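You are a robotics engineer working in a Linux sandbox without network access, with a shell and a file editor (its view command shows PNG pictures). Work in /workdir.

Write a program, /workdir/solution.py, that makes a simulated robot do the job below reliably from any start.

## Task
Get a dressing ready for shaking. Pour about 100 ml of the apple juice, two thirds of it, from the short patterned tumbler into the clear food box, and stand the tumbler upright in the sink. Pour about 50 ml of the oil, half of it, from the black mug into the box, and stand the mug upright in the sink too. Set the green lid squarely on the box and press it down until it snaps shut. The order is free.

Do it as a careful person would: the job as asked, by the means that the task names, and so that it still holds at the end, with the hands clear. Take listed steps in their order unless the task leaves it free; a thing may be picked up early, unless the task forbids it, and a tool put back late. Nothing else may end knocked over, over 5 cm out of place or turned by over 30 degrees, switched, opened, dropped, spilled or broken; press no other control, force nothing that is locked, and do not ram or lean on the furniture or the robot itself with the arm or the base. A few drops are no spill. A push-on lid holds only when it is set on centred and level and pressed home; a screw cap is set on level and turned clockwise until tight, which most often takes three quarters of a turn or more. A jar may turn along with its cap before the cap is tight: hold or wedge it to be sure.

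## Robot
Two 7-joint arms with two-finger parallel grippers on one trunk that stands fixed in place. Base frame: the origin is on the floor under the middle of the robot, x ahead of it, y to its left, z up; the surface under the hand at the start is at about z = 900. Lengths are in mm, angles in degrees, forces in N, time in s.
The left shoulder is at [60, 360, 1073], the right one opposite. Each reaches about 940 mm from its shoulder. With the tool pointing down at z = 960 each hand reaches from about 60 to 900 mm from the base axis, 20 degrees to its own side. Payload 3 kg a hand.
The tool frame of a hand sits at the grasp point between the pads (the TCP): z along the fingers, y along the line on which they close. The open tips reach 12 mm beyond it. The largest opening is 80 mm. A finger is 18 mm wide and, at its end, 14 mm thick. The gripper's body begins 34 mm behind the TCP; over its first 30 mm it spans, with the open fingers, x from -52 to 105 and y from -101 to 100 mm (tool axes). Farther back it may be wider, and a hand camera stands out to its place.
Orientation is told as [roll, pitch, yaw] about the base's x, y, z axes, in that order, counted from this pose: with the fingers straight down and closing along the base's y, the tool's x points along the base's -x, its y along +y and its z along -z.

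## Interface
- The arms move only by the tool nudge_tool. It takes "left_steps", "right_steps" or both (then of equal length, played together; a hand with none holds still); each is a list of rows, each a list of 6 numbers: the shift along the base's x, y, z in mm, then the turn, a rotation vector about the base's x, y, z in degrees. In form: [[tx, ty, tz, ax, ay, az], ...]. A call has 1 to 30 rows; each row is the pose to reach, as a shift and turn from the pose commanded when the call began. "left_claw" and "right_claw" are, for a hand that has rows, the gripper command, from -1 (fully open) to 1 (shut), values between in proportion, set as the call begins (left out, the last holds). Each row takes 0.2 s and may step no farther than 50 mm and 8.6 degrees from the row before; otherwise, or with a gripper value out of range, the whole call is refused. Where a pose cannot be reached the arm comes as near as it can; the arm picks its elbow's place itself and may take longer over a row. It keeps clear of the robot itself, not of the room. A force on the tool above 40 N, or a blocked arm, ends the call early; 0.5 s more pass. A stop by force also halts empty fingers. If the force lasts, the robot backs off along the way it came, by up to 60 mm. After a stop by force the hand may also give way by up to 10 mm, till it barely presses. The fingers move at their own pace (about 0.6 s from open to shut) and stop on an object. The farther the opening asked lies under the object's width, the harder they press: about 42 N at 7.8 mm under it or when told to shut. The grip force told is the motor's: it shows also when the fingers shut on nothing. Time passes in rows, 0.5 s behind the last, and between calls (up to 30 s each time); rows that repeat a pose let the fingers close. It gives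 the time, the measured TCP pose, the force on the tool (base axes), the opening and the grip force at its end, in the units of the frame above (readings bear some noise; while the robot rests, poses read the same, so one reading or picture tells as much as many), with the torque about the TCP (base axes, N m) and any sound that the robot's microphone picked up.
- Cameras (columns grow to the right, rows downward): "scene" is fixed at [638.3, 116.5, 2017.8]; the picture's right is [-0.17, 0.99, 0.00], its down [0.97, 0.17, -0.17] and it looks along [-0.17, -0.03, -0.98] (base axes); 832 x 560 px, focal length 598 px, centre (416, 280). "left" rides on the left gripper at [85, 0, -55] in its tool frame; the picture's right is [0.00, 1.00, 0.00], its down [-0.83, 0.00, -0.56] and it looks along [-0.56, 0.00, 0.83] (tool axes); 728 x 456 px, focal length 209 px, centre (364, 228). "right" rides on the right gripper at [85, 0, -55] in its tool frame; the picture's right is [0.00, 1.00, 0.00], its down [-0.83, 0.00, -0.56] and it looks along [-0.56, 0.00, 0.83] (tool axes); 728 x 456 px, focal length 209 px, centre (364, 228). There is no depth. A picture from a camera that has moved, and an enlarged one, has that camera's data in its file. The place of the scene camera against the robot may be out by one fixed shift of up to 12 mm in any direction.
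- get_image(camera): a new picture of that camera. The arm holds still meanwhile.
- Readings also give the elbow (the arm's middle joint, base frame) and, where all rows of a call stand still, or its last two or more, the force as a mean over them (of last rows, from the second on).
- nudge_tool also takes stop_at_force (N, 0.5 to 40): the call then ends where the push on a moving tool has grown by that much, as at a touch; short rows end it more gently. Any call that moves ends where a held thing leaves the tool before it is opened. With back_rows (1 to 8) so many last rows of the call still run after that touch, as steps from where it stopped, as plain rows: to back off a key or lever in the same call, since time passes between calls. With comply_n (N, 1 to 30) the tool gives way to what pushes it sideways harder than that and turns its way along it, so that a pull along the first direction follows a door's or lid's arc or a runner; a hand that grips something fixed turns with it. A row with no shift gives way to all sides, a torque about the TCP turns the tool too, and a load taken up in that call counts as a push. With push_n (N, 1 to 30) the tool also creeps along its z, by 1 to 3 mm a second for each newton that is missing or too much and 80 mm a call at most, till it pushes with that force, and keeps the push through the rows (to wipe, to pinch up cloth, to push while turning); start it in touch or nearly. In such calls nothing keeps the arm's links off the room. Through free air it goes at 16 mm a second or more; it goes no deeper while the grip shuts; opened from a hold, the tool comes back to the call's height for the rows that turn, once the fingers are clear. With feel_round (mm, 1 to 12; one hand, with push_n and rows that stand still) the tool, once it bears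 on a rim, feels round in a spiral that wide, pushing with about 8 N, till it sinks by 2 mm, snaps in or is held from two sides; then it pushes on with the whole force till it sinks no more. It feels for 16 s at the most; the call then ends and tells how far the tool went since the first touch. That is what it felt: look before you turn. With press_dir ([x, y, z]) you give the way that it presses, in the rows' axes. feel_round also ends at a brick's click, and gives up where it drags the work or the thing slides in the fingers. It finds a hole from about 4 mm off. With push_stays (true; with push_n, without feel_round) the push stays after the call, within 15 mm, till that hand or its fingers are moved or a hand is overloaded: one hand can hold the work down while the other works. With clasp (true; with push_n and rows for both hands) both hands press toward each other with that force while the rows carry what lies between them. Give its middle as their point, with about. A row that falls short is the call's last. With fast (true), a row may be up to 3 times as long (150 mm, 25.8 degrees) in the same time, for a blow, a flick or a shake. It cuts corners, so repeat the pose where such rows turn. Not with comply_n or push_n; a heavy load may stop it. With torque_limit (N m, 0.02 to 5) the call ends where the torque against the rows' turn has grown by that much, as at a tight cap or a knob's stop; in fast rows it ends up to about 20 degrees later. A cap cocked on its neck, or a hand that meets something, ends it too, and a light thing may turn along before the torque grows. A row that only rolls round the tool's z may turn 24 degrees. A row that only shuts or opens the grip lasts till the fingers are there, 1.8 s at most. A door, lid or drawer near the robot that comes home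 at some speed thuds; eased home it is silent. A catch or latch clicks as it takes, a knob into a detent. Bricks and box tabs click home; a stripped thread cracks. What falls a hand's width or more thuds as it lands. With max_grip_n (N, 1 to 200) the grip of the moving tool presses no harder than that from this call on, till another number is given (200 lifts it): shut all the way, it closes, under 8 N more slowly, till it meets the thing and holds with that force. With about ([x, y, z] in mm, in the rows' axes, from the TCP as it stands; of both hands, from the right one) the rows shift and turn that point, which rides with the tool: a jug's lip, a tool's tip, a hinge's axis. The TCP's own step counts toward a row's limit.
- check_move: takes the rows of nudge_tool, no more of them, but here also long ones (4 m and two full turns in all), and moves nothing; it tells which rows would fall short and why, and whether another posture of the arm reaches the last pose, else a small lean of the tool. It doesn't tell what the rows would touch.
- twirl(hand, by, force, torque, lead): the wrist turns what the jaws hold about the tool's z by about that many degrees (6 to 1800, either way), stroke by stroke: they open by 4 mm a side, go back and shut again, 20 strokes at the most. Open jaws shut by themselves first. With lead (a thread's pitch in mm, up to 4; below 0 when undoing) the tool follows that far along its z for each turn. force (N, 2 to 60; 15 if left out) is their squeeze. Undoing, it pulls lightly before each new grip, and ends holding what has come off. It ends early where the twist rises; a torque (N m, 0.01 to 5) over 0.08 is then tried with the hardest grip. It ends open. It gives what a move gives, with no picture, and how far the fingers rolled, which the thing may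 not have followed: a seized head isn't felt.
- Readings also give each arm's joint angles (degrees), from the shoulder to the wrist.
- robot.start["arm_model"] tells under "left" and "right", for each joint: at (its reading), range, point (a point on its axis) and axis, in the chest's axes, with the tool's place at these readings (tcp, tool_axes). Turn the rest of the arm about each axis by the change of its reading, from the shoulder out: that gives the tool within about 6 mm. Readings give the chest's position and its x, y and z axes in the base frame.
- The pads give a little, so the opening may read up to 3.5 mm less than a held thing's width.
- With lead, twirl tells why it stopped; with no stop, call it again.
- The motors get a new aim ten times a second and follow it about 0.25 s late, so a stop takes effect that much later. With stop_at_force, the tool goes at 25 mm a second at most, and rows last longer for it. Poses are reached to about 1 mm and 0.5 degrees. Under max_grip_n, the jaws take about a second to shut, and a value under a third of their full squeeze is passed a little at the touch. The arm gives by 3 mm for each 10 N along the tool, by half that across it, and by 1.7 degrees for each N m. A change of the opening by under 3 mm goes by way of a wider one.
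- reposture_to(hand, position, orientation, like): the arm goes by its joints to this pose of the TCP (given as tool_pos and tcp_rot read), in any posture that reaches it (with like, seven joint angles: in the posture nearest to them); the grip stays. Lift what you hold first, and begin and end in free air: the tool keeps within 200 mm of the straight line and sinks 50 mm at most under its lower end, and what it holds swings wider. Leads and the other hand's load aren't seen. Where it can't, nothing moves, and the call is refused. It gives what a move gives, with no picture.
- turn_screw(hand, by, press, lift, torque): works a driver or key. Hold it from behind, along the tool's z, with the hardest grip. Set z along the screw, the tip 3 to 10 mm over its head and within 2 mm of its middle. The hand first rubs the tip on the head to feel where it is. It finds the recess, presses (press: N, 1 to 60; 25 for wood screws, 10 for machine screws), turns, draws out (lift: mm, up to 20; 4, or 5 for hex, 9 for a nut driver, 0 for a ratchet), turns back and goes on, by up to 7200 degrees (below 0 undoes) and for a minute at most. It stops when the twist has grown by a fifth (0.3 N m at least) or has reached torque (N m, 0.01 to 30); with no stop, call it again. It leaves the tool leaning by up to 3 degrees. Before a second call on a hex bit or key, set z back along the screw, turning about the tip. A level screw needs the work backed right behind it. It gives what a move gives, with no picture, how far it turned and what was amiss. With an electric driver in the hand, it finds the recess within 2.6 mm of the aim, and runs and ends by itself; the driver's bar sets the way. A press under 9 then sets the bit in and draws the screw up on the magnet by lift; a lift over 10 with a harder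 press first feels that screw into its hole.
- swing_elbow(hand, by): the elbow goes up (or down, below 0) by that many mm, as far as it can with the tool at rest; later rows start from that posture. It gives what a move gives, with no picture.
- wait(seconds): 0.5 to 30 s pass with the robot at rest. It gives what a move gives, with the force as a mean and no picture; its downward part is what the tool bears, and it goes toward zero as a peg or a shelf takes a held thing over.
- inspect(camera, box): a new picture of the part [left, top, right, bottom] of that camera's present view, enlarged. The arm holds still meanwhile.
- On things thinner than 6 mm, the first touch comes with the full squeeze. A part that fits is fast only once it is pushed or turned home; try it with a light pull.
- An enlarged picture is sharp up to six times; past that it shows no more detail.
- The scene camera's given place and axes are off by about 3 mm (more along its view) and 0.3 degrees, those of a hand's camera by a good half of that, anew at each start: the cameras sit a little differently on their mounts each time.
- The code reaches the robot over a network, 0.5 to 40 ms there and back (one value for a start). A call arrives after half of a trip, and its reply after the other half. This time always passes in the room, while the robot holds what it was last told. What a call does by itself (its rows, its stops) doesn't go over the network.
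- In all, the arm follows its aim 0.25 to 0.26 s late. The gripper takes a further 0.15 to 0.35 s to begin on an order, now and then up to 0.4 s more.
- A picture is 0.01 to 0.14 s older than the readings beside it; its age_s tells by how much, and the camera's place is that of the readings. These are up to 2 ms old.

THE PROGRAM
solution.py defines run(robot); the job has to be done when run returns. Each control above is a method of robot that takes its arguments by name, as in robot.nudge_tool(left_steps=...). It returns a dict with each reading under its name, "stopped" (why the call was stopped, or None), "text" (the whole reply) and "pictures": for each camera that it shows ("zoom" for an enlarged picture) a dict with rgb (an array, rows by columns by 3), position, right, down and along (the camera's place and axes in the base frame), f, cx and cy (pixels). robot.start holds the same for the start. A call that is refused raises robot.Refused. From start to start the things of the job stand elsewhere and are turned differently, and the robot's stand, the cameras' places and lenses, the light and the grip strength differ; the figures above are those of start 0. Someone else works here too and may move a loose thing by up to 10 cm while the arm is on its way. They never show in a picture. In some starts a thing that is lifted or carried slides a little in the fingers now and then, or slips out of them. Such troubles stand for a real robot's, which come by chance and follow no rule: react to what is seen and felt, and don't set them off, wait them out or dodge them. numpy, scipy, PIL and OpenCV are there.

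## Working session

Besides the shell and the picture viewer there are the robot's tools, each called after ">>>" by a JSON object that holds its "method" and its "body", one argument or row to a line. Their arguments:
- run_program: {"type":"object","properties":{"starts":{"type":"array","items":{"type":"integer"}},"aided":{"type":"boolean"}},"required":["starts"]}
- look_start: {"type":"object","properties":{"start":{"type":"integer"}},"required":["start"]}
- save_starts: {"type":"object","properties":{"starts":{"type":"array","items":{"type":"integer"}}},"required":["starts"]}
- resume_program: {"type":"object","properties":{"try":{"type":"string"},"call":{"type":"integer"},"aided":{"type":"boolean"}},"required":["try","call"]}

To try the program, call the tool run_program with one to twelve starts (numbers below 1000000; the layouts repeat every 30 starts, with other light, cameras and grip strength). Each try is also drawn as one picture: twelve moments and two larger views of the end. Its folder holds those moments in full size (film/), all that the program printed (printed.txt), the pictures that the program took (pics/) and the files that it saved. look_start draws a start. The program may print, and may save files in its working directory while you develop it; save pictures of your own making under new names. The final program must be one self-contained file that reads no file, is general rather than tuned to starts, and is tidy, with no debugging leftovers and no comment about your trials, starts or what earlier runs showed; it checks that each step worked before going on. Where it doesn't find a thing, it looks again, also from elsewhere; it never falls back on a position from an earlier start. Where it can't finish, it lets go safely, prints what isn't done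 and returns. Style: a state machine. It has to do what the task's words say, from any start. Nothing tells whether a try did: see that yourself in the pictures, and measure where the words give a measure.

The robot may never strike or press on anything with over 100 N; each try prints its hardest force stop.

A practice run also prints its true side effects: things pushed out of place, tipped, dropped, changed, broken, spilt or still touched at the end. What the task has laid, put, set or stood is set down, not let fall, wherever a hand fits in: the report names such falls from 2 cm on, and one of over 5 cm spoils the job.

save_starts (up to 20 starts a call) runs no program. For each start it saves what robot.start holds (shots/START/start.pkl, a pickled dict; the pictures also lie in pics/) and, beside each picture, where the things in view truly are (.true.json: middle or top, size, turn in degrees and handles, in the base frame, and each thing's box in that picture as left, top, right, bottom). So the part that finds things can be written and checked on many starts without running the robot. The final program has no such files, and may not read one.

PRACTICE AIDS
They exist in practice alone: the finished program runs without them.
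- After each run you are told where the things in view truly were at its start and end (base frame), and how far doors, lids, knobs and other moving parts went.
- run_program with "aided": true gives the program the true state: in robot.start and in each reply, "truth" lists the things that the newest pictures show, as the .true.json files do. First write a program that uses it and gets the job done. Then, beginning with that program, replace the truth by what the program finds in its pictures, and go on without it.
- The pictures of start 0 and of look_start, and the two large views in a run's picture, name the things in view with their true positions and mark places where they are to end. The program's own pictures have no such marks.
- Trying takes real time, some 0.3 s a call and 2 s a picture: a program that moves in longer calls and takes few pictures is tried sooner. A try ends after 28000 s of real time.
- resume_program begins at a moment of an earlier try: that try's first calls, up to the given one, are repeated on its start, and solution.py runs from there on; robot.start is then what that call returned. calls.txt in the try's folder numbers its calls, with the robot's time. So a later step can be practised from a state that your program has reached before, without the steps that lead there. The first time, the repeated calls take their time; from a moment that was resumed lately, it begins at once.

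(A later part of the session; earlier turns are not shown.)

```bash
cd /workdir && mkdir -p dev && cat > dev/table.py <<'E'
import json,pickle,sys,numpy as np
for s in range(40):
    t={}
    for c in ['scene','left','right']:
        for th in json.load(open(f'shots/{s}/pics/000_{c}.true.json'))['things']: t[th['name']]=th
    st=pickle.load(open(f'shots/{s}/start.pkl','rb'))
    print('==',s,'L',st['left_tool_pos'],'R',st['right_tool_pos'],'chest',st['chest position'],'cam',st['pictures']['scene']['position'], st['pictures']['scene']['f'],st['pictures']['left']['f'])
    for n in ['patterned tumbler','mug','food box','lid','sink bowl']:
        th=t.get(n)
        if th: print('   ',n,th.get('centre',th.get('top')),th['size'],th['yaw'],th.get('tilt'))
    print('    other:',[(n,[int(v) for v in th.get('centre')[:2]]) for n,th in t.items() if n not in ['patterned tumbler','mug','food box','lid','sink bowl']])
E
python3 dev/table.py
```

```text
== 0 L [540.3, 339.0, 1234.7] R [617.0, -234.5, 1260.8] chest [-0.1, -0.0, 1073.1] cam [ 638.3  116.5 2017.8] 597.9 208.9
    patterned tumbler [752.0, 59.0, 946.0] [83.0, 83.0, 93.0] -78.0 0
    mug [379.0, 406.0, 941.0] [115.0, 81.0, 82.0] -174.0 0
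    food box [477.0, -135.0, 930.0] [162.0, 90.0, 61.0] 19.0 0
    lid [490.0, -321.0, 913.0] [170.0, 98.0, 17.0] -90.0 3
    sink bowl [721.0, 408.0, 750.0] [360.0, 280.0] -90.0 None
    other: [('beer bottle', [676, 124]), ('table fork', [549, 162]), ('dish drainer', [798, -177]), ('mixer tap spout', [929, 528]), ('dish brush', [589, 75]), ('tall glass', [810, 125]), ('sink plug', [465, 630])]
== 1 L [468.7, 287.0, 1215.8] R [607.4, -134.1, 1193.3] chest [0.1, 0.1, 1073.0] cam [ 518.6  385.  1997.9] 486.0 208.9
    patterned tumbler [652.0, 59.0, 946.0] [83.0, 83.0, 93.0] -78.0 0
    mug [318.0, 503.0, 941.0] [115.0, 81.0, 82.0] 179.0 0
    food box [434.0, -132.0, 930.0] [162.0, 90.0, 61.0] -90.0 0
    lid [390.0, -321.0, 913.0] [170.0, 98.0, 17.0] -90.0 3
    sink bowl [621.0, 408.0, 750.0] [360.0, 280.0] -90.0 None
    other: [('dish drainer', [698, -177]), ('beer bottle', [576, 124]), ('dish brush', [489, 75]), ('table fork', [449, 162]), ('tall glass', [810, 128]), ('pressure sprayer bottle', [891, 39]), ('soap pump', [868, 177]), ('mixer tap spout', [829, 528]), ('pump collar', [872, 181])]
== 2 L [506.8, 365.5, 1196.1] R [518.1, -95.5, 1204.3] chest [0.2, -0.1, 1073.1] cam [ 603.8  -68.2 1999.9] 602.3 208.9
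    patterned tumbler [752.0, 109.0, 946.0] [83.0, 83.0, 93.0] -78.0 0
    mug [377.0, 363.0, 941.0] [115.0, 81.0, 82.0] 124.0 0
    food box [582.0, -79.0, 930.0] [162.0, 90.0, 61.0] 86.0 0
    lid [490.0, -271.0, 913.0] [170.0, 98.0, 17.0] -90.0 3
    sink bowl [721.0, 458.0, 750.0] [360.0, 280.0] -90.0 None
    other: [('table fork', [549, 212]), ('beer bottle', [676, 174]), ('dish brush', [589, 125]), ('dish drainer', [798, -127]), ('sink plug', [465, 680]), ('tall glass', [810, 175])]
== 3 L [610.1, 264.6, 1289.2] R [521.0, -179.5, 1225.6] chest [0.1, 0.0, 1072.9] cam [ 871.   426.2 2271.2] 667.8 208.9
    patterned tumbler [752.0, 9.0, 946.0] [83.0, 83.0, 93.0] -78.0 0
    mug [384.0, 431.0, 941.0] [115.0, 81.0, 82.0] -150.0 0
    food box [427.0, -178.0, 930.0] [162.0, 90.0, 61.0] 38.0 0
    lid [490.0, -371.0, 913.0] [170.0, 98.0, 17.0] -90.0 3
    sink bowl [721.0, 358.0, 750.0] [360.0, 280.0] -90.0 None
    other: [('beer bottle', [676, 74]), ('dish brush', [589, 25]), ('mixer tap spout', [929, 478]), ('table fork', [549, 112]), ('dish drainer', [798, -227]), ('tall glass', [810, 75]), ('soap pump', [968, 127])]
== 4 L [505.4, 395.0, 1236.2] R [555.7, -68.7, 1260.3] chest [-0.0, -0.0, 1073.0] cam [ 332.2   63.5 2033.4] 593.2 208.9
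    patterned tumbler [652.0, 109.0, 946.0] [83.0, 83.0, 93.0] -78.0 0
    mug [371.0, 403.0, 941.0] [115.0, 81.0, 82.0] -7.0 0
    food box [287.0, -76.0, 930.0] [162.0, 90.0, 61.0] 80.0 0
    lid [390.0, -271.0, 913.0] [170.0, 98.0, 17.0] -90.0 3
    sink bowl [621.0, 458.0, 750.0] [360.0, 280.0] -90.0 None
    other: [('beer bottle', [576, 174]), ('dish drainer', [698, -127]), ('mixer tap spout', [829, 578]), ('dish brush', [489, 125]), ('table fork', [449, 212]), ('tall glass', [710, 175]), ('soap pump', [868, 227])]
== 5 L [536.7, 334.4, 1239.8] R [479.8, -69.4, 1287.2] chest [-0.1, -0.1, 1073.0] cam [ 742.   413.1 2002.1] 535.1 208.9
    patterned tumbler [752.0, 109.0, 946.0] [83.0, 83.0, 93.0] -78.0 0
    mug [464.0, 457.0, 941.0] [115.0, 81.0, 82.0] -150.0 0
    food box [505.0, -72.0, 930.0] [162.0, 90.0, 61.0] -150.0 0
    lid [490.0, -271.0, 913.0] [170.0, 98.0, 17.0] -90.0 3
    sink bowl [721.0, 458.0, 750.0] [360.0, 280.0] -90.0 None
    other: [('beer bottle', [676, 174]), ('table fork', [549, 212]), ('dish brush', [589, 125]), ('tall glass', [810, 175])]
== 6 L [524.6, 220.2, 1296.5] R [521.5, -234.7, 1200.4] chest [-0.1, -0.0, 1073.1] cam [ 521.9  442.8 2315.6] 717.0 208.9
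    patterned tumbler [752.0, 9.0, 946.0] [83.0, 83.0, 93.0] -78.0 0
    mug [394.0, 289.0, 941.0] [115.0, 81.0, 82.0] -45.0 0
    food box [480.0, -150.0, 930.0] [162.0, 90.0, 61.0] -90.0 0
    lid [490.0, -371.0, 913.0] [170.0, 98.0, 17.0] -90.0 3
    sink bowl [721.0, 358.0, 750.0] [360.0, 280.0] -90.0 None
    other: [('beer bottle', [676, 74]), ('dish brush', [589, 25]), ('dish drainer', [798, -227]), ('table fork', [549, 112])]
== 7 L [466.3, 282.3, 1285.9] R [471.0, -116.4, 1251.9] chest [-0.0, -0.1, 1073.0] cam [ 696.   360.9 2007.2] 525.5 208.9
    patterned tumbler [702.0, 109.0, 946.0] [83.0, 83.0, 93.0] -78.0 0
    mug [424.0, 554.0, 941.0] [115.0, 81.0, 82.0] 63.0 0
    food box [394.0, -63.0, 930.0] [162.0, 90.0, 61.0] 0.0 0
    lid [440.0, -271.0, 913.0] [170.0, 98.0, 17.0] -90.0 3
    sink bowl [671.0, 458.0, 750.0] [360.0, 280.0] -90.0 None
    other: [('beer bottle', [626, 174]), ('table fork', [499, 212]), ('dish brush', [539, 125]), ('dish drainer', [748, -127])]
== 8 L [485.6, 280.4, 1215.2] R [571.4, -154.9, 1288.3] chest [-0.1, 0.0, 1072.9] cam [ 656.3  250.7 2003.8] 537.3 208.9
    patterned tumbler [652.0, 59.0, 946.0] [83.0, 83.0, 93.0] -78.0 0
    mug [327.0, 433.0, 941.0] [115.0, 81.0, 82.0] -129.0 0
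    food box [386.0, -146.0, 930.0] [162.0, 90.0, 61.0] -26.0 0
    lid [390.0, -321.0, 913.0] [170.0, 98.0, 17.0] -90.0 3
    sink bowl [621.0, 408.0, 750.0] [360.0, 280.0] -90.0 None
    other: [('beer bottle', [576, 124]), ('table fork', [449, 162]), ('tall glass', [810, 128]), ('dish brush', [489, 75]), ('dish drainer', [698, -177]), ('mixer tap spout', [829, 528]), ('soap pump', [868, 177]), ('pump collar', [872, 180])]
== 9 L [570.9, 276.7, 1272.4] R [523.0, -193.3, 1245.3] chest [-0.0, 0.1, 1073.0] cam [ 264.8  -36.5 2016.9] 657.0 208.9
    patterned tumbler [652.0, 9.0, 946.0] [83.0, 83.0, 93.0] -78.0 0
    mug [336.0, 368.0, 941.0] [115.0, 81.0, 82.0] -131.0 0
    food box [380.0, -150.0, 930.0] [162.0, 90.0, 61.0] -90.0 0
    lid [390.0, -371.0, 913.0] [170.0, 98.0, 17.0] -90.0 3
    sink bowl [621.0, 358.0, 750.0] [360.0, 280.0] -90.0 None
    other: [('mixer tap spout', [829, 478]), ('beer bottle', [576, 74]), ('dish drainer', [698, -227]), ('dish brush', [489, 25]), ('soap pump', [868, 127]), ('tall glass', [810, 78]), ('chequered chopping board', [927, 291]), ('table fork', [449, 112]), ('pump collar', [872, 130])]
== 10 L [560.1, 188.2, 1205.2] R [561.7, -228.5, 1287.2] chest [0.0, 0.2, 1072.9] cam [ 723.3  282.1 1976.1] 529.0 208.9
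    patterned tumbler [652.0, 9.0, 946.0] [83.0, 83.0, 93.0] -78.0 0
    mug [361.0, 404.0, 941.0] [115.0, 81.0, 82.0] 111.0 0
    food box [411.0, -172.0, 930.0] [162.0, 90.0, 61.0] 145.0 0
    lid [390.0, -371.0, 913.0] [170.0, 98.0, 17.0] -90.0 3
    sink bowl [621.0, 358.0, 750.0] [360.0, 280.0] -90.0 None
    other: [('beer bottle', [576, 74]), ('tall glass', [810, 78]), ('table fork', [449, 112]), ('dish brush', [489, 25]), ('soap pump', [868, 127]), ('pump collar', [872, 130]), ('dish drainer', [698, -227]), ('mixer tap spout', [829, 478]), ('soap dispenser', [872, 130]), ('chequered chopping board', [927, 291])]
== 11 L [407.0, 318.1, 1286.4] R [474.4, -102.2, 1283.0] chest [0.1, 0.1, 1073.0] cam [ 438.6  504.9 1972.2] 443.0 208.9
    patterned tumbler [702.0, 109.0, 946.0] [83.0, 83.0, 93.0] -78.0 0
    mug [344.0, 463.0, 941.0] [115.0, 81.0, 82.0] 14.0 0
    food box [424.0, -92.0, 930.0] [162.0, 90.0, 61.0] -159.0 0
    lid [440.0, -271.0, 913.0] [170.0, 98.0, 17.0] -90.0 3
    sink bowl [671.0, 458.0, 750.0] [360.0, 280.0] -90.0 None
    other: [('beer bottle', [626, 174]), ('table fork', [499, 212]), ('dish brush', [539, 125])]
== 12 L [521.6, 400.0, 1260.6] R [468.3, -126.7, 1245.8] chest [0.0, -0.0, 1073.0] cam [ 681.6  -16.4 2014.9] 647.3 208.9
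    patterned tumbler [702.0, 109.0, 946.0] [83.0, 83.0, 93.0] -78.0 0
    mug [411.0, 399.0, 941.0] [115.0, 81.0, 82.0] -14.0 0
    food box [441.0, -91.0, 930.0] [162.0, 90.0, 61.0] -148.0 0
    lid [440.0, -271.0, 913.0] [170.0, 98.0, 17.0] -90.0 3
    sink bowl [671.0, 458.0, 750.0] [360.0, 280.0] -90.0 None
    other: [('beer bottle', [626, 174]), ('table fork', [499, 212]), ('mixer tap spout', [879, 578]), ('dish brush', [539, 125]), ('dish drainer', [748, -127]), ('tall glass', [760, 175])]
== 13 L [562.7, 264.6, 1196.9] R [481.2, -240.9, 1245.1] chest [0.0, -0.0, 1073.3] cam [ 746.8  361.3 1950.7] 512.0 208.9
    patterned tumbler [752.0, 9.0, 946.0] [83.0, 83.0, 93.0] -78.0 0
    mug [411.0, 416.0, 941.0] [115.0, 81.0, 82.0] -64.0 0
    food box [459.0, -195.0, 930.0] [162.0, 90.0, 61.0] -174.0 0
    lid [490.0, -371.0, 913.0] [170.0, 98.0, 17.0] -90.0 3
    sink bowl [721.0, 358.0, 750.0] [360.0, 280.0] -90.0 None
    other: [('beer bottle', [676, 74]), ('table fork', [549, 112]), ('dish brush', [589, 25]), ('tall glass', [810, 75]), ('mixer tap spout', [929, 478]), ('sink plug', [465, 580])]
== 14 L [589.7, 258.6, 1216.0] R [535.9, -188.4, 1224.7] chest [-0.1, 0.0, 1073.1] cam [ 392.9  -36.1 2019. ] 592.3 208.9
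    patterned tumbler [652.0, 59.0, 946.0] [83.0, 83.0, 93.0] -78.0 0
    mug [325.0, 323.0, 941.0] [115.0, 81.0, 82.0] -3.0 0
    food box [329.0, -173.0, 930.0] [162.0, 90.0, 61.0] 0.0 0
    lid [390.0, -321.0, 913.0] [170.0, 98.0, 17.0] -90.0 3
    sink bowl [621.0, 408.0, 750.0] [360.0, 280.0] -90.0 None
    other: [('beer bottle', [576, 124]), ('tall glass', [810, 128]), ('soap pump', [868, 177]), ('dish drainer', [698, -177]), ('table fork', [449, 162]), ('pump collar', [872, 180]), ('mixer tap spout', [829, 528]), ('dish brush', [489, 75]), ('chequered chopping board', [927, 341]), ('soap dispenser', [872, 180])]
== 15 L [560.1, 262.4, 1257.6] R [490.3, -200.7, 1203.6] chest [0.1, 0.0, 1072.9] cam [ 325.1  442.9 2330.2] 761.7 208.9
    patterned tumbler [702.0, 59.0, 946.0] [83.0, 83.0, 93.0] -78.0 0
    mug [334.0, 407.0, 941.0] [115.0, 81.0, 82.0] 76.0 0
    food box [483.0, -134.0, 930.0] [162.0, 90.0, 61.0] 96.0 0
    lid [440.0, -321.0, 913.0] [170.0, 98.0, 17.0] -90.0 3
    sink bowl [671.0, 408.0, 750.0] [360.0, 280.0] -90.0 None
    other: [('beer bottle', [626, 124]), ('table fork', [499, 162]), ('dish drainer', [748, -177]), ('tall glass', [860, 128]), ('dish brush', [539, 75]), ('soap pump', [918, 177]), ('mixer tap spout', [879, 528]), ('pump collar', [922, 180])]
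== 16 L [560.5, 293.4, 1272.5] R [477.7, -84.3, 1289.3] chest [0.0, -0.1, 1073.0] cam [ 719.7  558.3 2311.6] 659.0 208.9
    patterned tumbler [702.0, 109.0, 946.0] [83.0, 83.0, 93.0] -78.0 0
    mug [378.0, 322.0, 941.0] [115.0, 81.0, 82.0] 171.0 0
    food box [466.0, -68.0, 930.0] [162.0, 90.0, 61.0] 18.0 0
    lid [440.0, -271.0, 913.0] [170.0, 98.0, 17.0] -90.0 3
    sink bowl [671.0, 458.0, 750.0] [360.0, 280.0] -90.0 None
    other: [('beer bottle', [626, 174]), ('table fork', [499, 212]), ('tall glass', [760, 175]), ('dish brush', [539, 125]), ('soap pump', [918, 227]), ('mixer tap spout', [879, 578]), ('pump collar', [922, 230])]
== 17 L [457.1, 266.0, 1198.7] R [529.9, -161.0, 1192.5] chest [0.0, -0.1, 1072.9] cam [ 600.9  477.5 1969.9] 457.7 208.9
    patterned tumbler [702.0, 109.0, 946.0] [83.0, 83.0, 93.0] -78.0 0
    mug [340.0, 409.0, 941.0] [115.0, 81.0, 82.0] 74.0 0
    food box [498.0, -58.0, 930.0] [162.0, 90.0, 61.0] 8.0 0
    lid [440.0, -271.0, 913.0] [170.0, 98.0, 17.0] -90.0 3
    sink bowl [671.0, 458.0, 750.0] [360.0, 280.0] -90.0 None
    other: [('beer bottle', [626, 174]), ('table fork', [499, 212]), ('dish drainer', [748, -127]), ('dish brush', [539, 125]), ('tall glass', [760, 175]), ('sprayer pump head', [689, -422]), ('relief valve', [678, -513])]
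== 18 L [571.1, 387.0, 1230.5] R [578.2, -171.6, 1217.2] chest [-0.1, 0.2, 1073.0] cam [ 697.6  449.  2332.7] 697.1 208.9
    patterned tumbler [702.0, 59.0, 946.0] [83.0, 83.0, 93.0] -78.0 0
    mug [384.0, 486.0, 941.0] [115.0, 81.0, 82.0] 144.0 0
    food box [390.0, -96.0, 930.0] [162.0, 90.0, 61.0] -2.0 0
    lid [440.0, -321.0, 913.0] [170.0, 98.0, 17.0] -90.0 3
    sink bowl [671.0, 408.0, 750.0] [360.0, 280.0] -90.0 None
    other: [('dish drainer', [748, -177]), ('mixer tap spout', [879, 528]), ('beer bottle', [626, 124]), ('dish brush', [539, 75]), ('table fork', [499, 162]), ('tall glass', [760, 125]), ('sink plug', [415, 630]), ('chequered chopping board', [977, 341]), ('soap pump', [918, 177])]
== 19 L [465.7, 226.6, 1266.3] R [510.9, -107.7, 1279.6] chest [0.2, 0.0, 1072.9] cam [ 502.3  376.  2008.2] 482.0 208.9
    patterned tumbler [652.0, 59.0, 946.0] [83.0, 83.0, 93.0] -78.0 0
    mug [359.0, 513.0, 941.0] [115.0, 81.0, 82.0] -28.0 0
    food box [432.0, -124.0, 930.0] [162.0, 90.0, 61.0] 159.0 0
    lid [390.0, -321.0, 913.0] [170.0, 98.0, 17.0] -90.0 3
    sink bowl [621.0, 408.0, 750.0] [360.0, 280.0] -90.0 None
    other: [('beer bottle', [576, 124]), ('table fork', [449, 162]), ('dish brush', [489, 75]), ('tall glass', [710, 125]), ('dish drainer', [698, -177])]
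== 20 L [456.6, 331.5, 1197.8] R [556.5, -58.2, 1226.1] chest [-0.2, 0.3, 1073.0] cam [ 521.   490.7 1987.2] 469.0 208.9
    patterned tumbler [752.0, 109.0, 946.0] [83.0, 83.0, 93.0] -78.0 0
    mug [457.0, 552.0, 941.0] [115.0, 81.0, 82.0] -73.0 0
    food box [428.0, -89.0, 930.0] [162.0, 90.0, 61.0] -177.0 0
    lid [490.0, -271.0, 913.0] [170.0, 98.0, 17.0] -90.0 3
    sink bowl [721.0, 458.0, 750.0] [360.0, 280.0] -90.0 None
    other: [('table fork', [549, 212]), ('beer bottle', [676, 174]), ('dish brush', [589, 125]), ('dish drainer', [798, -127]), ('tall glass', [810, 175])]
== 21 L [453.6, 274.0, 1218.0] R [481.0, -63.4, 1275.8] chest [-0.2, -0.2, 1073.1] cam [ 626.7  335.1 2015.9] 562.6 208.9
    patterned tumbler [752.0, 109.0, 946.0] [83.0, 83.0, 93.0] -78.0 0
    mug [417.0, 527.0, 941.0] [115.0, 81.0, 82.0] 4.0 0
    food box [531.0, -88.0, 930.0] [162.0, 90.0, 61.0] 35.0 0
    lid [490.0, -271.0, 913.0] [170.0, 98.0, 17.0] -90.0 3
    sink bowl [721.0, 458.0, 750.0] [360.0, 280.0] -90.0 None
    other: [('table fork', [549, 212]), ('beer bottle', [676, 174]), ('dish brush', [589, 125])]
== 22 L [555.0, 407.4, 1208.4] R [481.3, -61.0, 1279.0] chest [0.1, -0.1, 1073.0] cam [ 714.8 -298.5 2309. ] 769.3 208.9
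    patterned tumbler [702.0, 109.0, 946.0] [83.0, 83.0, 93.0] -78.0 0
    mug [405.0, 454.0, 941.0] [115.0, 81.0, 82.0] -162.0 0
    food box [452.0, -86.0, 930.0] [162.0, 90.0, 61.0] 155.0 0
    lid [440.0, -271.0, 913.0] [170.0, 98.0, 17.0] -90.0 3
    sink bowl [671.0, 458.0, 750.0] [360.0, 280.0] -90.0 None
    other: [('beer bottle', [626, 174]), ('table fork', [499, 212]), ('mixer tap spout', [879, 578]), ('tall glass', [760, 175]), ('dish brush', [539, 125]), ('sink plug', [415, 680]), ('soap pump', [918, 227]), ('chequered chopping board', [977, 391])]
== 23 L [625.3, 265.4, 1252.8] R [593.2, -176.8, 1291.2] chest [-0.1, 0.0, 1073.1] cam [ 280.6  -53.4 2005.6] 688.4 208.9
    patterned tumbler [702.0, 9.0, 946.0] [83.0, 83.0, 93.0] -78.0 0
    mug [374.0, 400.0, 941.0] [115.0, 81.0, 82.0] -108.0 0
    food box [458.0, -153.0, 930.0] [162.0, 90.0, 61.0] 11.0 0
    lid [440.0, -371.0, 913.0] [170.0, 98.0, 17.0] -90.0 3
    sink bowl [671.0, 358.0, 750.0] [360.0, 280.0] -90.0 None
    other: [('beer bottle', [626, 74]), ('mixer tap spout', [879, 478]), ('tall glass', [860, 78]), ('soap pump', [918, 127]), ('chequered chopping board', [977, 291]), ('table fork', [499, 112]), ('pump collar', [922, 130]), ('dish drainer', [748, -227]), ('dish brush', [539, 25]), ('soap dispenser', [922, 130])]
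== 24 L [562.8, 283.1, 1277.8] R [597.9, -207.6, 1257.4] chest [0.1, 0.1, 1072.9] cam [ 739.8  520.  2295.1] 644.5 208.9
    patterned tumbler [702.0, 59.0, 946.0] [83.0, 83.0, 93.0] -78.0 0
    mug [372.0, 424.0, 941.0] [115.0, 81.0, 82.0] 99.0 0
    food box [438.0, -133.0, 930.0] [162.0, 90.0, 61.0] 94.0 0
    lid [440.0, -321.0, 913.0] [170.0, 98.0, 17.0] -90.0 3
    sink bowl [671.0, 408.0, 750.0] [360.0, 280.0] -90.0 None
    other: [('beer bottle', [626, 124]), ('dish drainer', [748, -177]), ('table fork', [499, 162]), ('tall glass', [760, 125]), ('mixer tap spout', [879, 528]), ('dish brush', [539, 75]), ('soap pump', [918, 177])]
== 25 L [491.3, 204.4, 1230.7] R [569.0, -250.2, 1282.1] chest [-0.0, -0.2, 1073.0] cam [ 582.4  151.1 2012. ] 497.3 208.9
    patterned tumbler [752.0, 9.0, 946.0] [83.0, 83.0, 93.0] -78.0 0
    mug [384.0, 385.0, 941.0] [115.0, 81.0, 82.0] -105.0 0
    food box [449.0, -187.0, 930.0] [162.0, 90.0, 61.0] -171.0 0
    lid [490.0, -371.0, 913.0] [170.0, 98.0, 17.0] -90.0 3
    sink bowl [721.0, 358.0, 750.0] [360.0, 280.0] -90.0 None
    other: [('beer bottle', [676, 74]), ('table fork', [549, 112]), ('dish brush', [589, 25]), ('dish drainer', [798, -227]), ('tall glass', [810, 75])]
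== 26 L [536.6, 254.5, 1219.6] R [594.9, -186.3, 1232.7] chest [-0.0, 0.1, 1073.0] cam [ 146.6  -31.9 1984.5] 621.9 208.9
    patterned tumbler [652.0, 9.0, 946.0] [83.0, 83.0, 93.0] -78.0 0
    mug [307.0, 391.0, 941.0] [115.0, 81.0, 82.0] -73.0 0
    food box [359.0, -182.0, 930.0] [162.0, 90.0, 61.0] -174.0 0
    lid [390.0, -371.0, 913.0] [170.0, 98.0, 17.0] -90.0 3
    sink bowl [621.0, 358.0, 750.0] [360.0, 280.0] -90.0 None
    other: [('beer bottle', [576, 74]), ('dish drainer', [698, -227]), ('table fork', [449, 112]), ('tall glass', [810, 78]), ('dish brush', [489, 25]), ('mixer tap spout', [829, 478]), ('soap pump', [868, 127]), ('pump collar', [872, 130]), ('chequered chopping board', [927, 291]), ('pressure sprayer bottle', [891, -11])]
== 27 L [475.1, 219.2, 1203.2] R [588.4, -326.1, 1218.9] chest [-0.1, 0.1, 1073.0] cam [ 673.6  161.5 2009.8] 523.5 208.9
    patterned tumbler [752.0, 9.0, 946.0] [83.0, 83.0, 93.0] -78.0 0
    mug [451.0, 285.0, 941.0] [115.0, 81.0, 82.0] 180.0 0
    food box [426.0, -175.0, 930.0] [162.0, 90.0, 61.0] 141.0 0
    lid [490.0, -371.0, 913.0] [170.0, 98.0, 17.0] -90.0 3
    sink bowl [721.0, 358.0, 750.0] [360.0, 280.0] -90.0 None
    other: [('table fork', [549, 112]), ('beer bottle', [676, 74]), ('dish drainer', [798, -227]), ('dish brush', [589, 25]), ('relief valve', [728, -613]), ('sprayer pump head', [739, -522]), ('sprayer plunger', [715, -629]), ('tall glass', [810, 75])]
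== 28 L [546.3, 309.9, 1202.1] R [599.2, -163.3, 1193.9] chest [0.0, -0.0, 1073.0] cam [ 620.6  372.6 1997.7] 495.1 208.9
    patterned tumbler [802.0, 59.0, 946.0] [83.0, 83.0, 93.0] -78.0 0
    mug [468.0, 360.0, 941.0] [115.0, 81.0, 82.0] 127.0 0
    food box [572.0, -141.0, 930.0] [162.0, 90.0, 61.0] 11.0 0
    lid [540.0, -321.0, 913.0] [170.0, 98.0, 17.0] -90.0 3
    sink bowl [771.0, 408.0, 750.0] [360.0, 280.0] -90.0 None
    other: [('table fork', [599, 162]), ('beer bottle', [726, 124]), ('dish brush', [639, 75]), ('dish drainer', [848, -177]), ('sink plug', [515, 630]), ('tall glass', [860, 125])]
== 29 L [481.7, 248.3, 1231.3] R [604.2, -245.6, 1246.2] chest [0.2, -0.1, 1073.0] cam [ 343.7 -181.  1994.7] 536.1 208.9
    patterned tumbler [652.0, 9.0, 946.0] [83.0, 83.0, 93.0] -78.0 0
    mug [333.0, 281.0, 941.0] [115.0, 81.0, 82.0] -135.0 0
    food box [433.0, -162.0, 930.0] [162.0, 90.0, 61.0] 10.0 0
    lid [390.0, -371.0, 913.0] [170.0, 98.0, 17.0] -90.0 3
    sink bowl [621.0, 358.0, 750.0] [360.0, 280.0] -90.0 None
    other: [('beer bottle', [576, 74]), ('dish drainer', [698, -227]), ('table fork', [449, 112]), ('tall glass', [710, 75]), ('dish brush', [489, 25]), ('mixer tap spout', [829, 478]), ('soap pump', [868, 127])]
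== 30 L [539.7, 225.1, 1235.0] R [506.8, -198.1, 1269.2] chest [-0.1, 0.1, 1072.9] cam [ 481.   513.3 2316.2] 601.8 208.9
    patterned tumbler [752.0, 59.0, 946.0] [83.0, 83.0, 93.0] -78.0 0
    mug [379.0, 406.0, 941.0] [115.0, 81.0, 82.0] -174.0 0
    food box [477.0, -135.0, 930.0] [162.0, 90.0, 61.0] 19.0 0
    lid [490.0, -321.0, 913.0] [170.0, 98.0, 17.0] -90.0 3
    sink bowl [721.0, 408.0, 750.0] [360.0, 280.0] -90.0 None
    other: [('beer bottle', [676, 124]), ('table fork', [549, 162]), ('dish brush', [589, 75]), ('tall glass', [810, 125])]
== 31 L [496.3, 353.9, 1247.2] R [474.7, -99.3, 1294.3] chest [-0.1, 0.0, 1073.1] cam [ 218.9  129.4 2020.6] 613.3 208.9
    patterned tumbler [652.0, 59.0, 946.0] [83.0, 83.0, 93.0] -78.0 0
    mug [318.0, 503.0, 941.0] [115.0, 81.0, 82.0] 179.0 0
    food box [434.0, -132.0, 930.0] [162.0, 90.0, 61.0] -91.0 0
    lid [390.0, -321.0, 913.0] [170.0, 98.0, 17.0] -90.0 3
    sink bowl [621.0, 408.0, 750.0] [360.0, 280.0] -90.0 None
    other: [('beer bottle', [576, 124]), ('mixer tap spout', [829, 528]), ('table fork', [449, 162]), ('dish brush', [489, 75]), ('tall glass', [710, 125]), ('dish drainer', [698, -177])]
== 32 L [516.0, 277.1, 1286.5] R [528.7, -190.5, 1300.1] chest [-0.0, -0.0, 1072.7] cam [ 542.8  311.8 2018.2] 463.5 208.9
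    patterned tumbler [752.0, 109.0, 946.0] [83.0, 83.0, 93.0] -78.0 0
    mug [377.0, 363.0, 941.0] [115.0, 81.0, 82.0] 124.0 0
    food box [582.0, -79.0, 930.0] [162.0, 90.0, 61.0] 86.0 0
    lid [490.0, -271.0, 913.0] [170.0, 98.0, 17.0] -90.0 3
    sink bowl [721.0, 458.0, 750.0] [360.0, 280.0] -90.0 None
    other: [('beer bottle', [676, 174]), ('table fork', [549, 212]), ('dish brush', [589, 125])]
== 33 L [500.5, 177.8, 1255.2] R [540.2, -278.2, 1264.7] chest [-0.1, 0.1, 1072.9] cam [ 830.1  128.9 1965.2] 530.9 208.9
    patterned tumbler [752.0, 9.0, 946.0] [83.0, 83.0, 93.0] -78.0 0
    mug [384.0, 431.0, 941.0] [115.0, 81.0, 82.0] -150.0 0
    food box [427.0, -178.0, 930.0] [162.0, 90.0, 61.0] 38.0 0
    lid [490.0, -371.0, 913.0] [170.0, 98.0, 17.0] -90.0 3
    sink bowl [721.0, 358.0, 750.0] [360.0, 280.0] -90.0 None
    other: [('beer bottle', [676, 74]), ('table fork', [549, 112]), ('dish brush', [589, 25]), ('dish drainer', [798, -227]), ('tall glass', [810, 75])]
== 34 L [585.2, 360.0, 1196.5] R [482.8, -46.4, 1211.9] chest [-0.1, -0.0, 1073.1] cam [ 416.8  540.8 1959.3] 441.6 208.9
    patterned tumbler [652.0, 109.0, 946.0] [83.0, 83.0, 93.0] -78.0 0
    mug [371.0, 403.0, 941.0] [115.0, 81.0, 82.0] -7.0 0
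    food box [287.0, -76.0, 930.0] [162.0, 90.0, 61.0] 80.0 0
    lid [390.0, -271.0, 913.0] [170.0, 98.0, 17.0] -90.0 3
    sink bowl [621.0, 458.0, 750.0] [360.0, 280.0] -90.0 None
    other: [('beer bottle', [576, 174]), ('tall glass', [810, 178]), ('mixer tap spout', [829, 578]), ('dish brush', [489, 125]), ('soap pump', [868, 227]), ('table fork', [449, 212]), ('pump collar', [872, 231]), ('chequered chopping board', [927, 391]), ('dish drainer', [698, -127]), ('soap dispenser', [872, 231])]
== 35 L [427.4, 330.5, 1298.1] R [475.7, -95.2, 1226.8] chest [0.1, -0.1, 1072.8] cam [ 851.3  207.1 2007.1] 631.4 208.9
    patterned tumbler [752.0, 109.0, 946.0] [83.0, 83.0, 93.0] -78.0 0
    mug [464.0, 457.0, 941.0] [115.0, 81.0, 82.0] -150.0 0
    food box [505.0, -72.0, 930.0] [162.0, 90.0, 61.0] -150.0 0
    lid [490.0, -271.0, 913.0] [170.0, 98.0, 17.0] -90.0 3
    sink bowl [721.0, 458.0, 750.0] [360.0, 280.0] -90.0 None
    other: [('dish brush', [589, 125]), ('beer bottle', [676, 174]), ('table fork', [549, 212]), ('dish drainer', [798, -127])]
== 36 L [565.4, 197.6, 1212.3] R [644.1, -270.4, 1205.2] chest [-0.0, -0.1, 1073.0] cam [ 535.3  449.4 2313.3] 616.7 208.9
    patterned tumbler [752.0, 9.0, 946.0] [83.0, 83.0, 93.0] -78.0 0
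    mug [394.0, 289.0, 941.0] [115.0, 81.0, 82.0] -45.0 0
    food box [480.0, -150.0, 930.0] [162.0, 90.0, 61.0] -90.0 0
    lid [490.0, -371.0, 913.0] [170.0, 98.0, 17.0] -90.0 3
    sink bowl [721.0, 358.0, 750.0] [360.0, 280.0] -90.0 None
    other: [('beer bottle', [676, 74]), ('table fork', [549, 112]), ('dish drainer', [798, -227]), ('dish brush', [589, 25]), ('tall glass', [910, 78]), ('sprayer pump head', [739, -522]), ('relief valve', [728, -613]), ('soap pump', [968, 127])]
== 37 L [432.4, 327.6, 1268.0] R [554.5, -41.0, 1203.1] chest [-0.0, -0.0, 1073.0] cam [ 554.1  408.2 2016.2] 492.6 208.9
    patterned tumbler [702.0, 109.0, 946.0] [83.0, 83.0, 93.0] -78.0 0
    mug [424.0, 554.0, 941.0] [115.0, 81.0, 82.0] 63.0 0
    food box [394.0, -63.0, 930.0] [162.0, 90.0, 61.0] 0.0 0
    lid [440.0, -271.0, 913.0] [170.0, 98.0, 17.0] -90.0 3
    sink bowl [671.0, 458.0, 750.0] [360.0, 280.0] -90.0 None
    other: [('beer bottle', [626, 174]), ('dish brush', [539, 125]), ('dish drainer', [748, -127]), ('tall glass', [760, 175]), ('table fork', [499, 212])]
== 38 L [515.8, 302.0, 1290.5] R [629.4, -159.6, 1198.3] chest [0.3, -0.1, 1073.0] cam [ 412.4  -30.7 2031.1] 584.2 208.9
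    patterned tumbler [652.0, 59.0, 946.0] [83.0, 83.0, 93.0] -78.0 0
    mug [327.0, 433.0, 941.0] [115.0, 81.0, 82.0] -129.0 0
    food box [386.0, -146.0, 930.0] [162.0, 90.0, 61.0] -26.0 0
    lid [390.0, -321.0, 913.0] [170.0, 98.0, 17.0] -90.0 3
    sink bowl [621.0, 408.0, 750.0] [360.0, 280.0] -90.0 None
    other: [('dish drainer', [698, -177]), ('dish brush', [489, 75]), ('beer bottle', [576, 124]), ('tall glass', [810, 128]), ('pressure sprayer bottle', [891, 39]), ('mixer tap spout', [829, 528]), ('table fork', [449, 162]), ('soap pump', [868, 177])]
== 39 L [645.5, 226.2, 1246.7] R [665.8, -199.0, 1208.0] chest [-0.1, 0.2, 1073.2] cam [ 557.7  363.5 1982.9] 499.0 208.9
    patterned tumbler [652.0, 9.0, 946.0] [83.0, 83.0, 93.0] -78.0 0
    mug [336.0, 368.0, 941.0] [115.0, 81.0, 82.0] -131.0 0
    food box [380.0, -150.0, 930.0] [162.0, 90.0, 61.0] -90.0 0
    sink bowl [621.0, 358.0, 750.0] [360.0, 280.0] -90.0 None
    other: [('dish drainer', [698, -227]), ('soap pump', [868, 127]), ('beer bottle', [576, 74]), ('mixer tap spout', [829, 478]), ('tall glass', [810, 78]), ('chequered chopping board', [927, 291]), ('pump collar', [872, 130]), ('dish brush', [489, 25]), ('pressure sprayer bottle', [891, -11]), ('soap dispenser', [872, 130]), ('table fork', [449, 112])]
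```

```bash
cd /workdir && python3 -c "
from PIL import Image
ims=[Image.open(f'shots/{s}/pics/000_scene.png') for s in [3,9,15,29]]
print([i.size for i in ims])
W,H=ims[0].size
m=Image.new('RGB',(2*W,2*H))
for k,i in enumerate(ims): m.paste(i,((k%2)*W,(k//2)*H))
m.save('dev/m.png')"
```

```text
[(832, 560), (832, 560), (832, 560), (832, 560)]
```

View /workdir/dev/m.png

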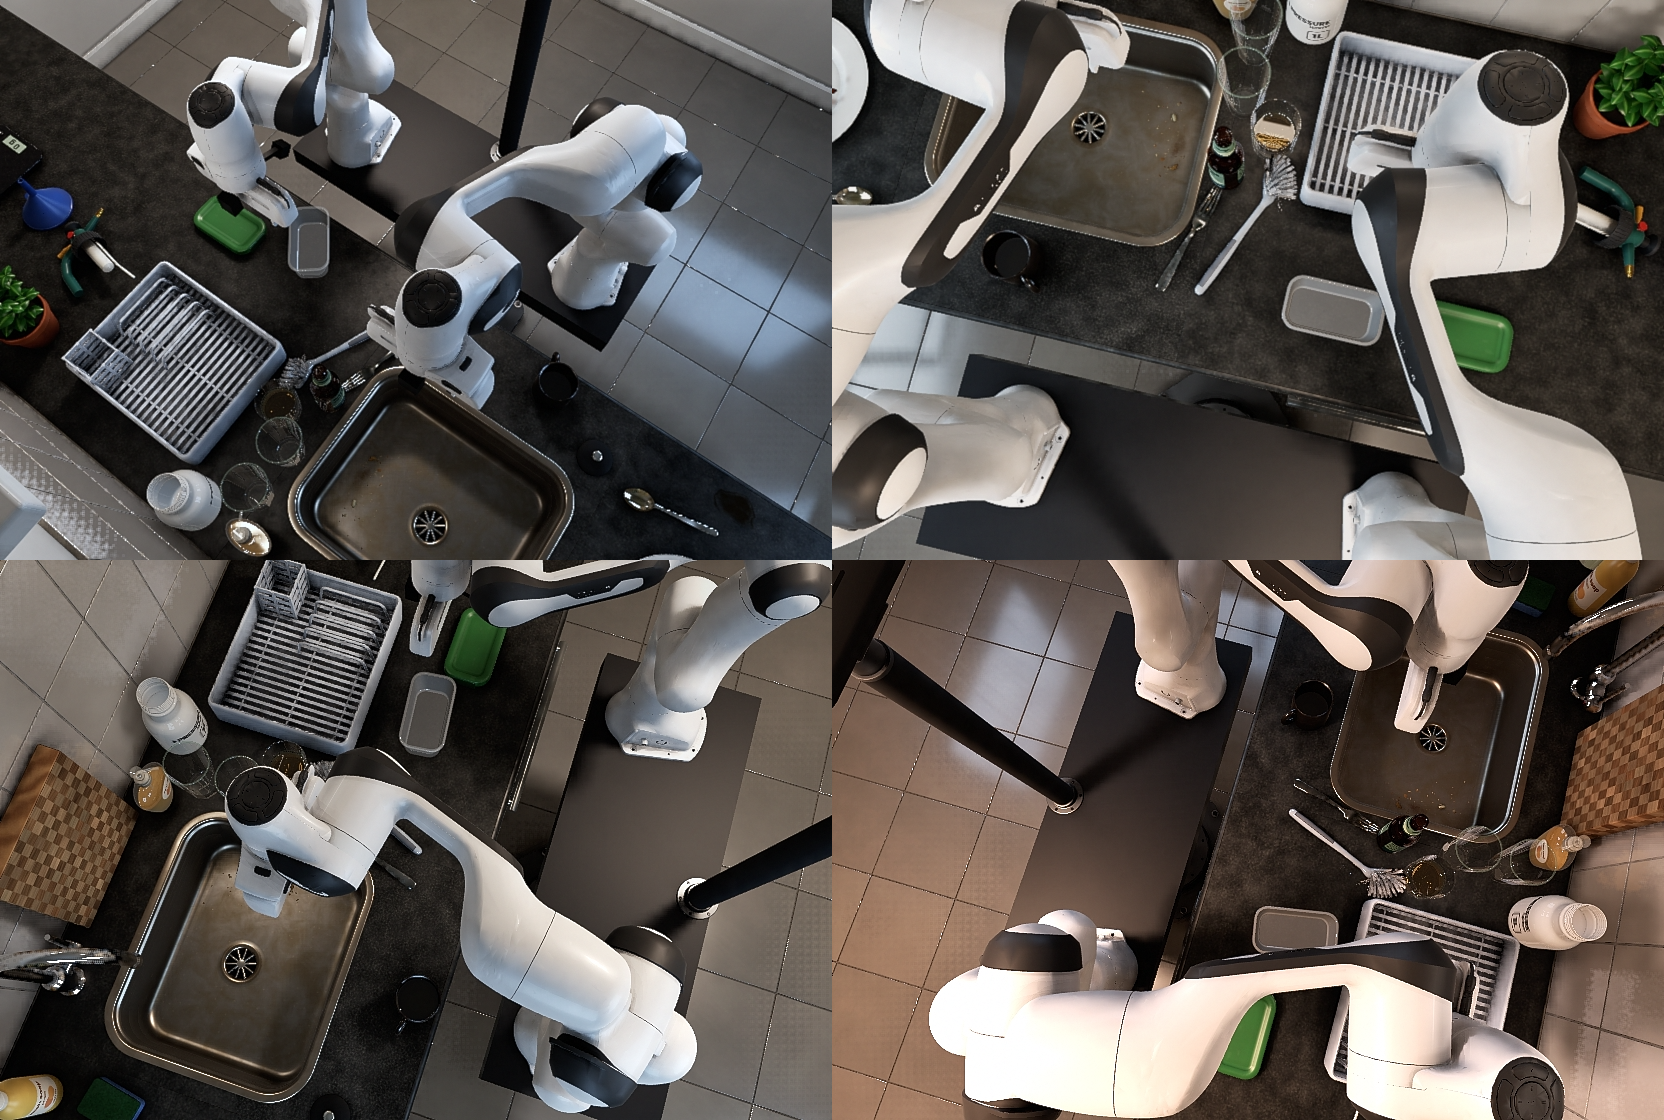

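```bash
cd /workdir && cat > dev/base.py <<'E'
import numpy as np, cv2, pickle, time
from scipy.spatial.transform import Rotation as Rot
R0 = np.diag([-1.0, 1.0, -1.0])
def rpy2R(rpy): return Rot.from_euler('xyz', rpy, degrees=True).as_matrix() @ R0
def R2rpy(R): return Rot.from_matrix(R @ R0).as_euler('xyz', degrees=True)
def rv(v): return Rot.from_rotvec(np.radians(v)).as_matrix()
def vr(R): return np.degrees(Rot.from_matrix(R).as_rotvec())
class Bot:
    def __init__(s, robot):
        s.r = robot; s.last = robot.start
        s.cmd = {h: (np.array(s.last[h+'_tool_pos'], float), rpy2R(s.last[h+'_tcp_rot'])) for h in ('left','right')}
    def pose(s, h): return np.array(s.last[h+'_tool_pos'], float), rpy2R(s.last[h+'_tcp_rot'])
    def sync(s,h): s.cmd[h]=s.pose(h)
    def go(s, h, p=None, R=None, step=40, astep=7, claw=None, hold=0, **kw):
        p0, Rr = s.cmd[h]
        p = p0 if p is None else np.array(p, float); R = Rr if R is None else R
        w = vr(R @ Rr.T)
        n = max(1, int(np.ceil(max(np.linalg.norm(p-p0)/step, np.linalg.norm(w)/astep))))
        poses = [(p0+(p-p0)*k/n, rv(w*k/n) @ Rr) for k in range(1, n+1)]
        poses += [poses[-1]]*hold
        return s.path(h, poses, claw, **kw)
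    def path(s,h,poses,claw=None,**kw):
        for i in range(0, len(poses), 30):
            pc, Rc = s.cmd[h]
            rows = [list(map(float, np.r_[q-pc, vr(Q @ Rc.T)])) for q, Q in poses[i:i+30]]
            a = {h+'_steps': rows}
            if claw is not None: a[h+'_claw'] = claw
            s.last = s.r.nudge_tool(**a, **kw)
            s.cmd[h] = poses[i:i+30][-1]
            if s.last['stopped']:
                print('STOP', s.last['stopped']); s.sync(h); break
        return s.last
    def pic(s, cam, name, box=None):
        r = s.r.get_image(camera=cam) if box is None else s.r.inspect(camera=cam, box=[int(b) for b in box])
        p = r['pictures'][cam if box is None else 'zoom']
        cv2.imwrite(name+'.png', p['rgb'][..., ::-1]); pickle.dump(p, open(name+'.pkl', 'wb'))
        return p
def proj(p, X):
    d = np.asarray(X, float)-p['position']; z = d @ p['along']
    return np.stack([p['cx']+p['f']*(d @ p['right'])/z, p['cy']+p['f']*(d @ p['down'])/z], -1)
def truth(r):
    t=r['truth']
    if isinstance(t,dict): t=t.get('things',t)
    return {x['name']:x for x in t}
def zoom_at(b, cam, X, half, name):
    p = b.r.get_image(camera=cam)['pictures'][cam]
    u = proj(p, X); h = half*p['f']/np.linalg.norm(np.array(X)-p['position'])
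    H,W=p['rgb'].shape[:2]
    return b.pic(cam, name, [max(0,u[0]-h*1.3), max(0,u[1]-h), min(W,u[0]+h*1.3), min(H,u[1]+h)])
E
cat dev/base.py > solution.py; cat >> solution.py <<'E'
def run(robot):
    b = Bot(robot)
    print(type(robot.start['truth']), [m for m in dir(robot) if not m.startswith('_')])
    T = truth(robot.start)
    lid = np.array(T['lid']['centre']); box=np.array(T['food box']['centre']); mug=np.array(T['mug']['centre']); tum=np.array(T['patterned tumbler']['centre'])
    r = b.go('right', lid+[-40,0,130])
    print(r['text']); print(r.keys(), r['pictures'].keys())
    zoom_at(b,'right',lid,90,'lid_a')
    b.go('right', lid+[-110,0,50])
    zoom_at(b,'right',lid,90,'lid_b')
    b.go('right', lid+[0,0,130])
    b.go('right', lid+[0,-150,60], rpy2R([0,0,90]))
    zoom_at(b,'right',lid,90,'lid_c')
    b.go('right', lid+[0,0,180], rpy2R([0,0,0]))
    b.go('right', box+[-40,0,150])
    zoom_at(b,'right',box,100,'box_a')
    b.go('right', [640,0,1130])
    zoom_at(b,'right',tum,90,'tum_a')
    b.go('right', [600,-100,1060], rpy2R([0,0,40]))
    zoom_at(b,'right',tum,80,'tum_b')
    b.go('right', [600,-100,1250], rpy2R([0,0,0]))
    b.go('right', [400,-500,1250], rpy2R([0,0,0]))
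    b.go('left', mug+[-20,0,130])
    zoom_at(b,'left',mug,80,'mug_a')
    b.go('left', mug+[0,150,90], rpy2R([0,0,-90]))
    zoom_at(b,'left',mug,80,'mug_b')
    b.go('left', [300,650,1250], rpy2R([0,0,0]))
    b.pic('scene','scene')
    zoom_at(b,'scene',tum,130,'tum_s')
    zoom_at(b,'scene',mug,130,'mug_s')
    zoom_at(b,'scene',lid,130,'lid_s')
    for k in range(4):
        r=robot.wait(seconds=[1,3,10,30][k]); print(r['text'])
E
```

```text
(no output)
```

>>> {"method": "run_program", "body": {
  "starts": [0],
  "aided": true
}}

```text
start 0: the program ran to its end; ended at 75 s after 40 calls; force stops 0; side effects: none; picture: runs/003_start0/film.png
truly, at the start (base frame, mm): patterned tumbler middle [752.0, 59.0, 946.0], turned -78.0 degrees; food box middle [477.0, -135.0, 930.0], turned 19.0 degrees; sink bowl top [721.0, 408.0, 750.0], turned -90.0 degrees; mug middle [379.0, 406.0, 941.0], turned -174.0 degrees; beer bottle middle [676.0, 124.0, 1004.0], turned -90.0 degrees; table fork middle [549.0, 162.0, 907.0], turned -17.0 degrees; lid middle [490.0, -321.0, 913.0], turned -90.0 degrees; dish drainer middle [798.0, -177.0, 950.0], turned -90.0 degrees; mixer tap spout middle [929.0, 528.0, 1170.0], turned to 24.0 degrees (shut 0.0, open 60.0); dish brush middle [589.0, 75.0, 922.0], turned -24.0 degrees; tall glass middle [810.0, 125.0, 964.0], turned -82.0 degrees; sink plug middle [465.0, 630.0, 913.0], turned -90.0 degrees
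truly, at the end (base frame, mm): patterned tumbler middle [752.0, 59.0, 946.0], turned -78.0 degrees; food box middle [477.0, -135.0, 930.0], turned 19.0 degrees; sink bowl top [721.0, 408.0, 750.0], turned -90.0 degrees; mug middle [379.0, 406.0, 941.0], turned -174.0 degrees; sink plug middle [465.0, 630.0, 913.0], turned -90.0 degrees; lid middle [490.0, -321.0, 913.0], turned -90.0 degrees; spoon middle [475.0, 800.0, 909.0], turned -78.0 degrees; relief valve middle [728.0, -563.0, 960.0], slid to -0.0 (shut 0.0, open 8.0)
truly, parts that move: mixer tap spout turns from 0 (shut) to 60 (open) degrees: 24 at the start, 24 to 24 on the way, 24 at the end; relief valve slides from 0 (shut) to 8 (open) mm: -0 at the start, -0 to -0 on the way, -0 at the end; sprayer plunger slides from 0 (shut) to 85 (open) mm: 0 at the start, 0 to 0 on the way, 0 at the end; thumb lever turns from 0 (shut) to 14 (open) degrees: -0 at the start, -0 to -0 on the way, -0 at the end; dishwasher program dial turns from 0 (shut) to 240 (open) degrees: 0 at the start, 0 to 0 on the way, 0 at the end; soap pump slides from 0 (shut) to 11 (open) mm: -0 at the start, -0 to -0 on the way, -0 at the end
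force: 0.1
right_joint angles: [-8.8, -34.4, -9.7, 124.6, -5.5, 89.4, -16.8]
right_elbow: [-50.1, -360.8, 1379.3]
chest position: [-0.1, -0.0, 1073.1]
chest axes: [[1.0, 0.0, 0.0], [0.0, 1.0, 0.0], [0.0, 0.0, 1.0]]
time: 34.3
left_tool_pos: [300.8, 651.6, 1251.1]
left_tcp_rot: [0.2, 0.1, -0.1]
left_wrist_force: [0.3, 0.1, -0.3]
left_mean force: [-0.09, 0.14, 0.09]
left_torque: [0.0, 0.02, 0.01]
left_grip_width: 80.0
left_grip_force: 0.1
left_joint angles: [-16.5, -35.7, -23.6, 122.7, -13.8, 90.6, -36.3]
left_elbow: [-66.2, 357.6, 1373.8]
right_tool_pos: [398.4, -500.9, 1251.3]
right_tcp_rot: [-0.1, -0.1, 0.0]
right_wrist_force: [0.0, -0.5, -1.0]
right_mean force: [-0.17, 0.01, -0.1]
right_torque: [-0.01, -0.02, -0.01]
right_grip_width: 79.9
right_grip_force: 0.2
right_joint angles: [-8.8, -34.4, -9.7, 124.6, -5.5, 89.4, -16.8]
right_elbow: [-50.1, -360.8, 1379.3]
chest position: [-0.1, -0.0, 1073.1]
chest axes: [[1.0, 0.0, 0.0], [0.0, 1.0, 0.0], [0.0, 0.0, 1.0]]
time: 44.8
left_tool_pos: [300.8, 651.6, 1251.1]
left_tcp_rot: [0.2, 0.1, -0.1]
left_wrist_force: [0.6, -0.4, -0.5]
left_mean force: [0.01, -0.04, -0.04]
left_torque: [-0.04, 0.0, 0.01]
left_grip_width: 80.0
left_grip_force: 0.1
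left_joint angles: [-16.5, -35.7, -23.6, 122.7, -13.8, 90.6, -36.3]
left_elbow: [-66.2, 357.6, 1373.8]
right_tool_pos: [398.4, -500.9, 1251.3]
right_tcp_rot: [-0.1, -0.1, 0.0]
right_wrist_force: [-0.7, 0.0, 0.4]
right_mean force: [-0.01, 0.01, -0.02]
right_torque: [-0.02, 0.0, 0.01]
right_grip_width: 79.9
right_grip_force: 0.1
right_joint angles: [-8.8, -34.4, -9.7, 124.6, -5.5, 89.4, -16.8]
right_elbow: [-50.1, -360.8, 1379.3]
chest position: [-0.1, -0.0, 1073.1]
chest axes: [[1.0, 0.0, 0.0], [0.0, 1.0, 0.0], [0.0, 0.0, 1.0]]
time: 75.3
left_tool_pos: [300.9, 651.6, 1251.1]
left_tcp_rot: [0.2, 0.1, -0.1]
left_wrist_force: [-0.6, 0.0, 0.1]
left_mean force: [-0.03, 0.02, 0.01]
left_torque: [-0.03, 0.03, 0.02]
left_grip_width: 80.0
left_grip_force: 0.1
left_joint angles: [-16.5, -35.7, -23.6, 122.7, -13.8, 90.6, -36.3]
left_elbow: [-66.2, 357.6, 1373.8]
right_tool_pos: [398.4, -500.9, 1251.3]
right_tcp_rot: [-0.1, -0.1, 0.0]
right_wrist_force: [-0.1, -0.3, -0.3]
right_mean force: [0.02, 0.0, -0.01]
right_torque: [0.0, -0.02, 0.01]
right_grip_width: 79.9
right_grip_force: 0.1
right_joint angles: [-8.8, -34.4, -9.7, 124.6, -5.5, 89.4, -16.8]
right_elbow: [-50.1, -360.8, 1379.3]
chest position: [-0.1, -0.0, 1073.1]
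chest axes: [[1.0, 0.0, 0.0], [0.0, 1.0, 0.0], [0.0, 0.0, 1.0]]
```

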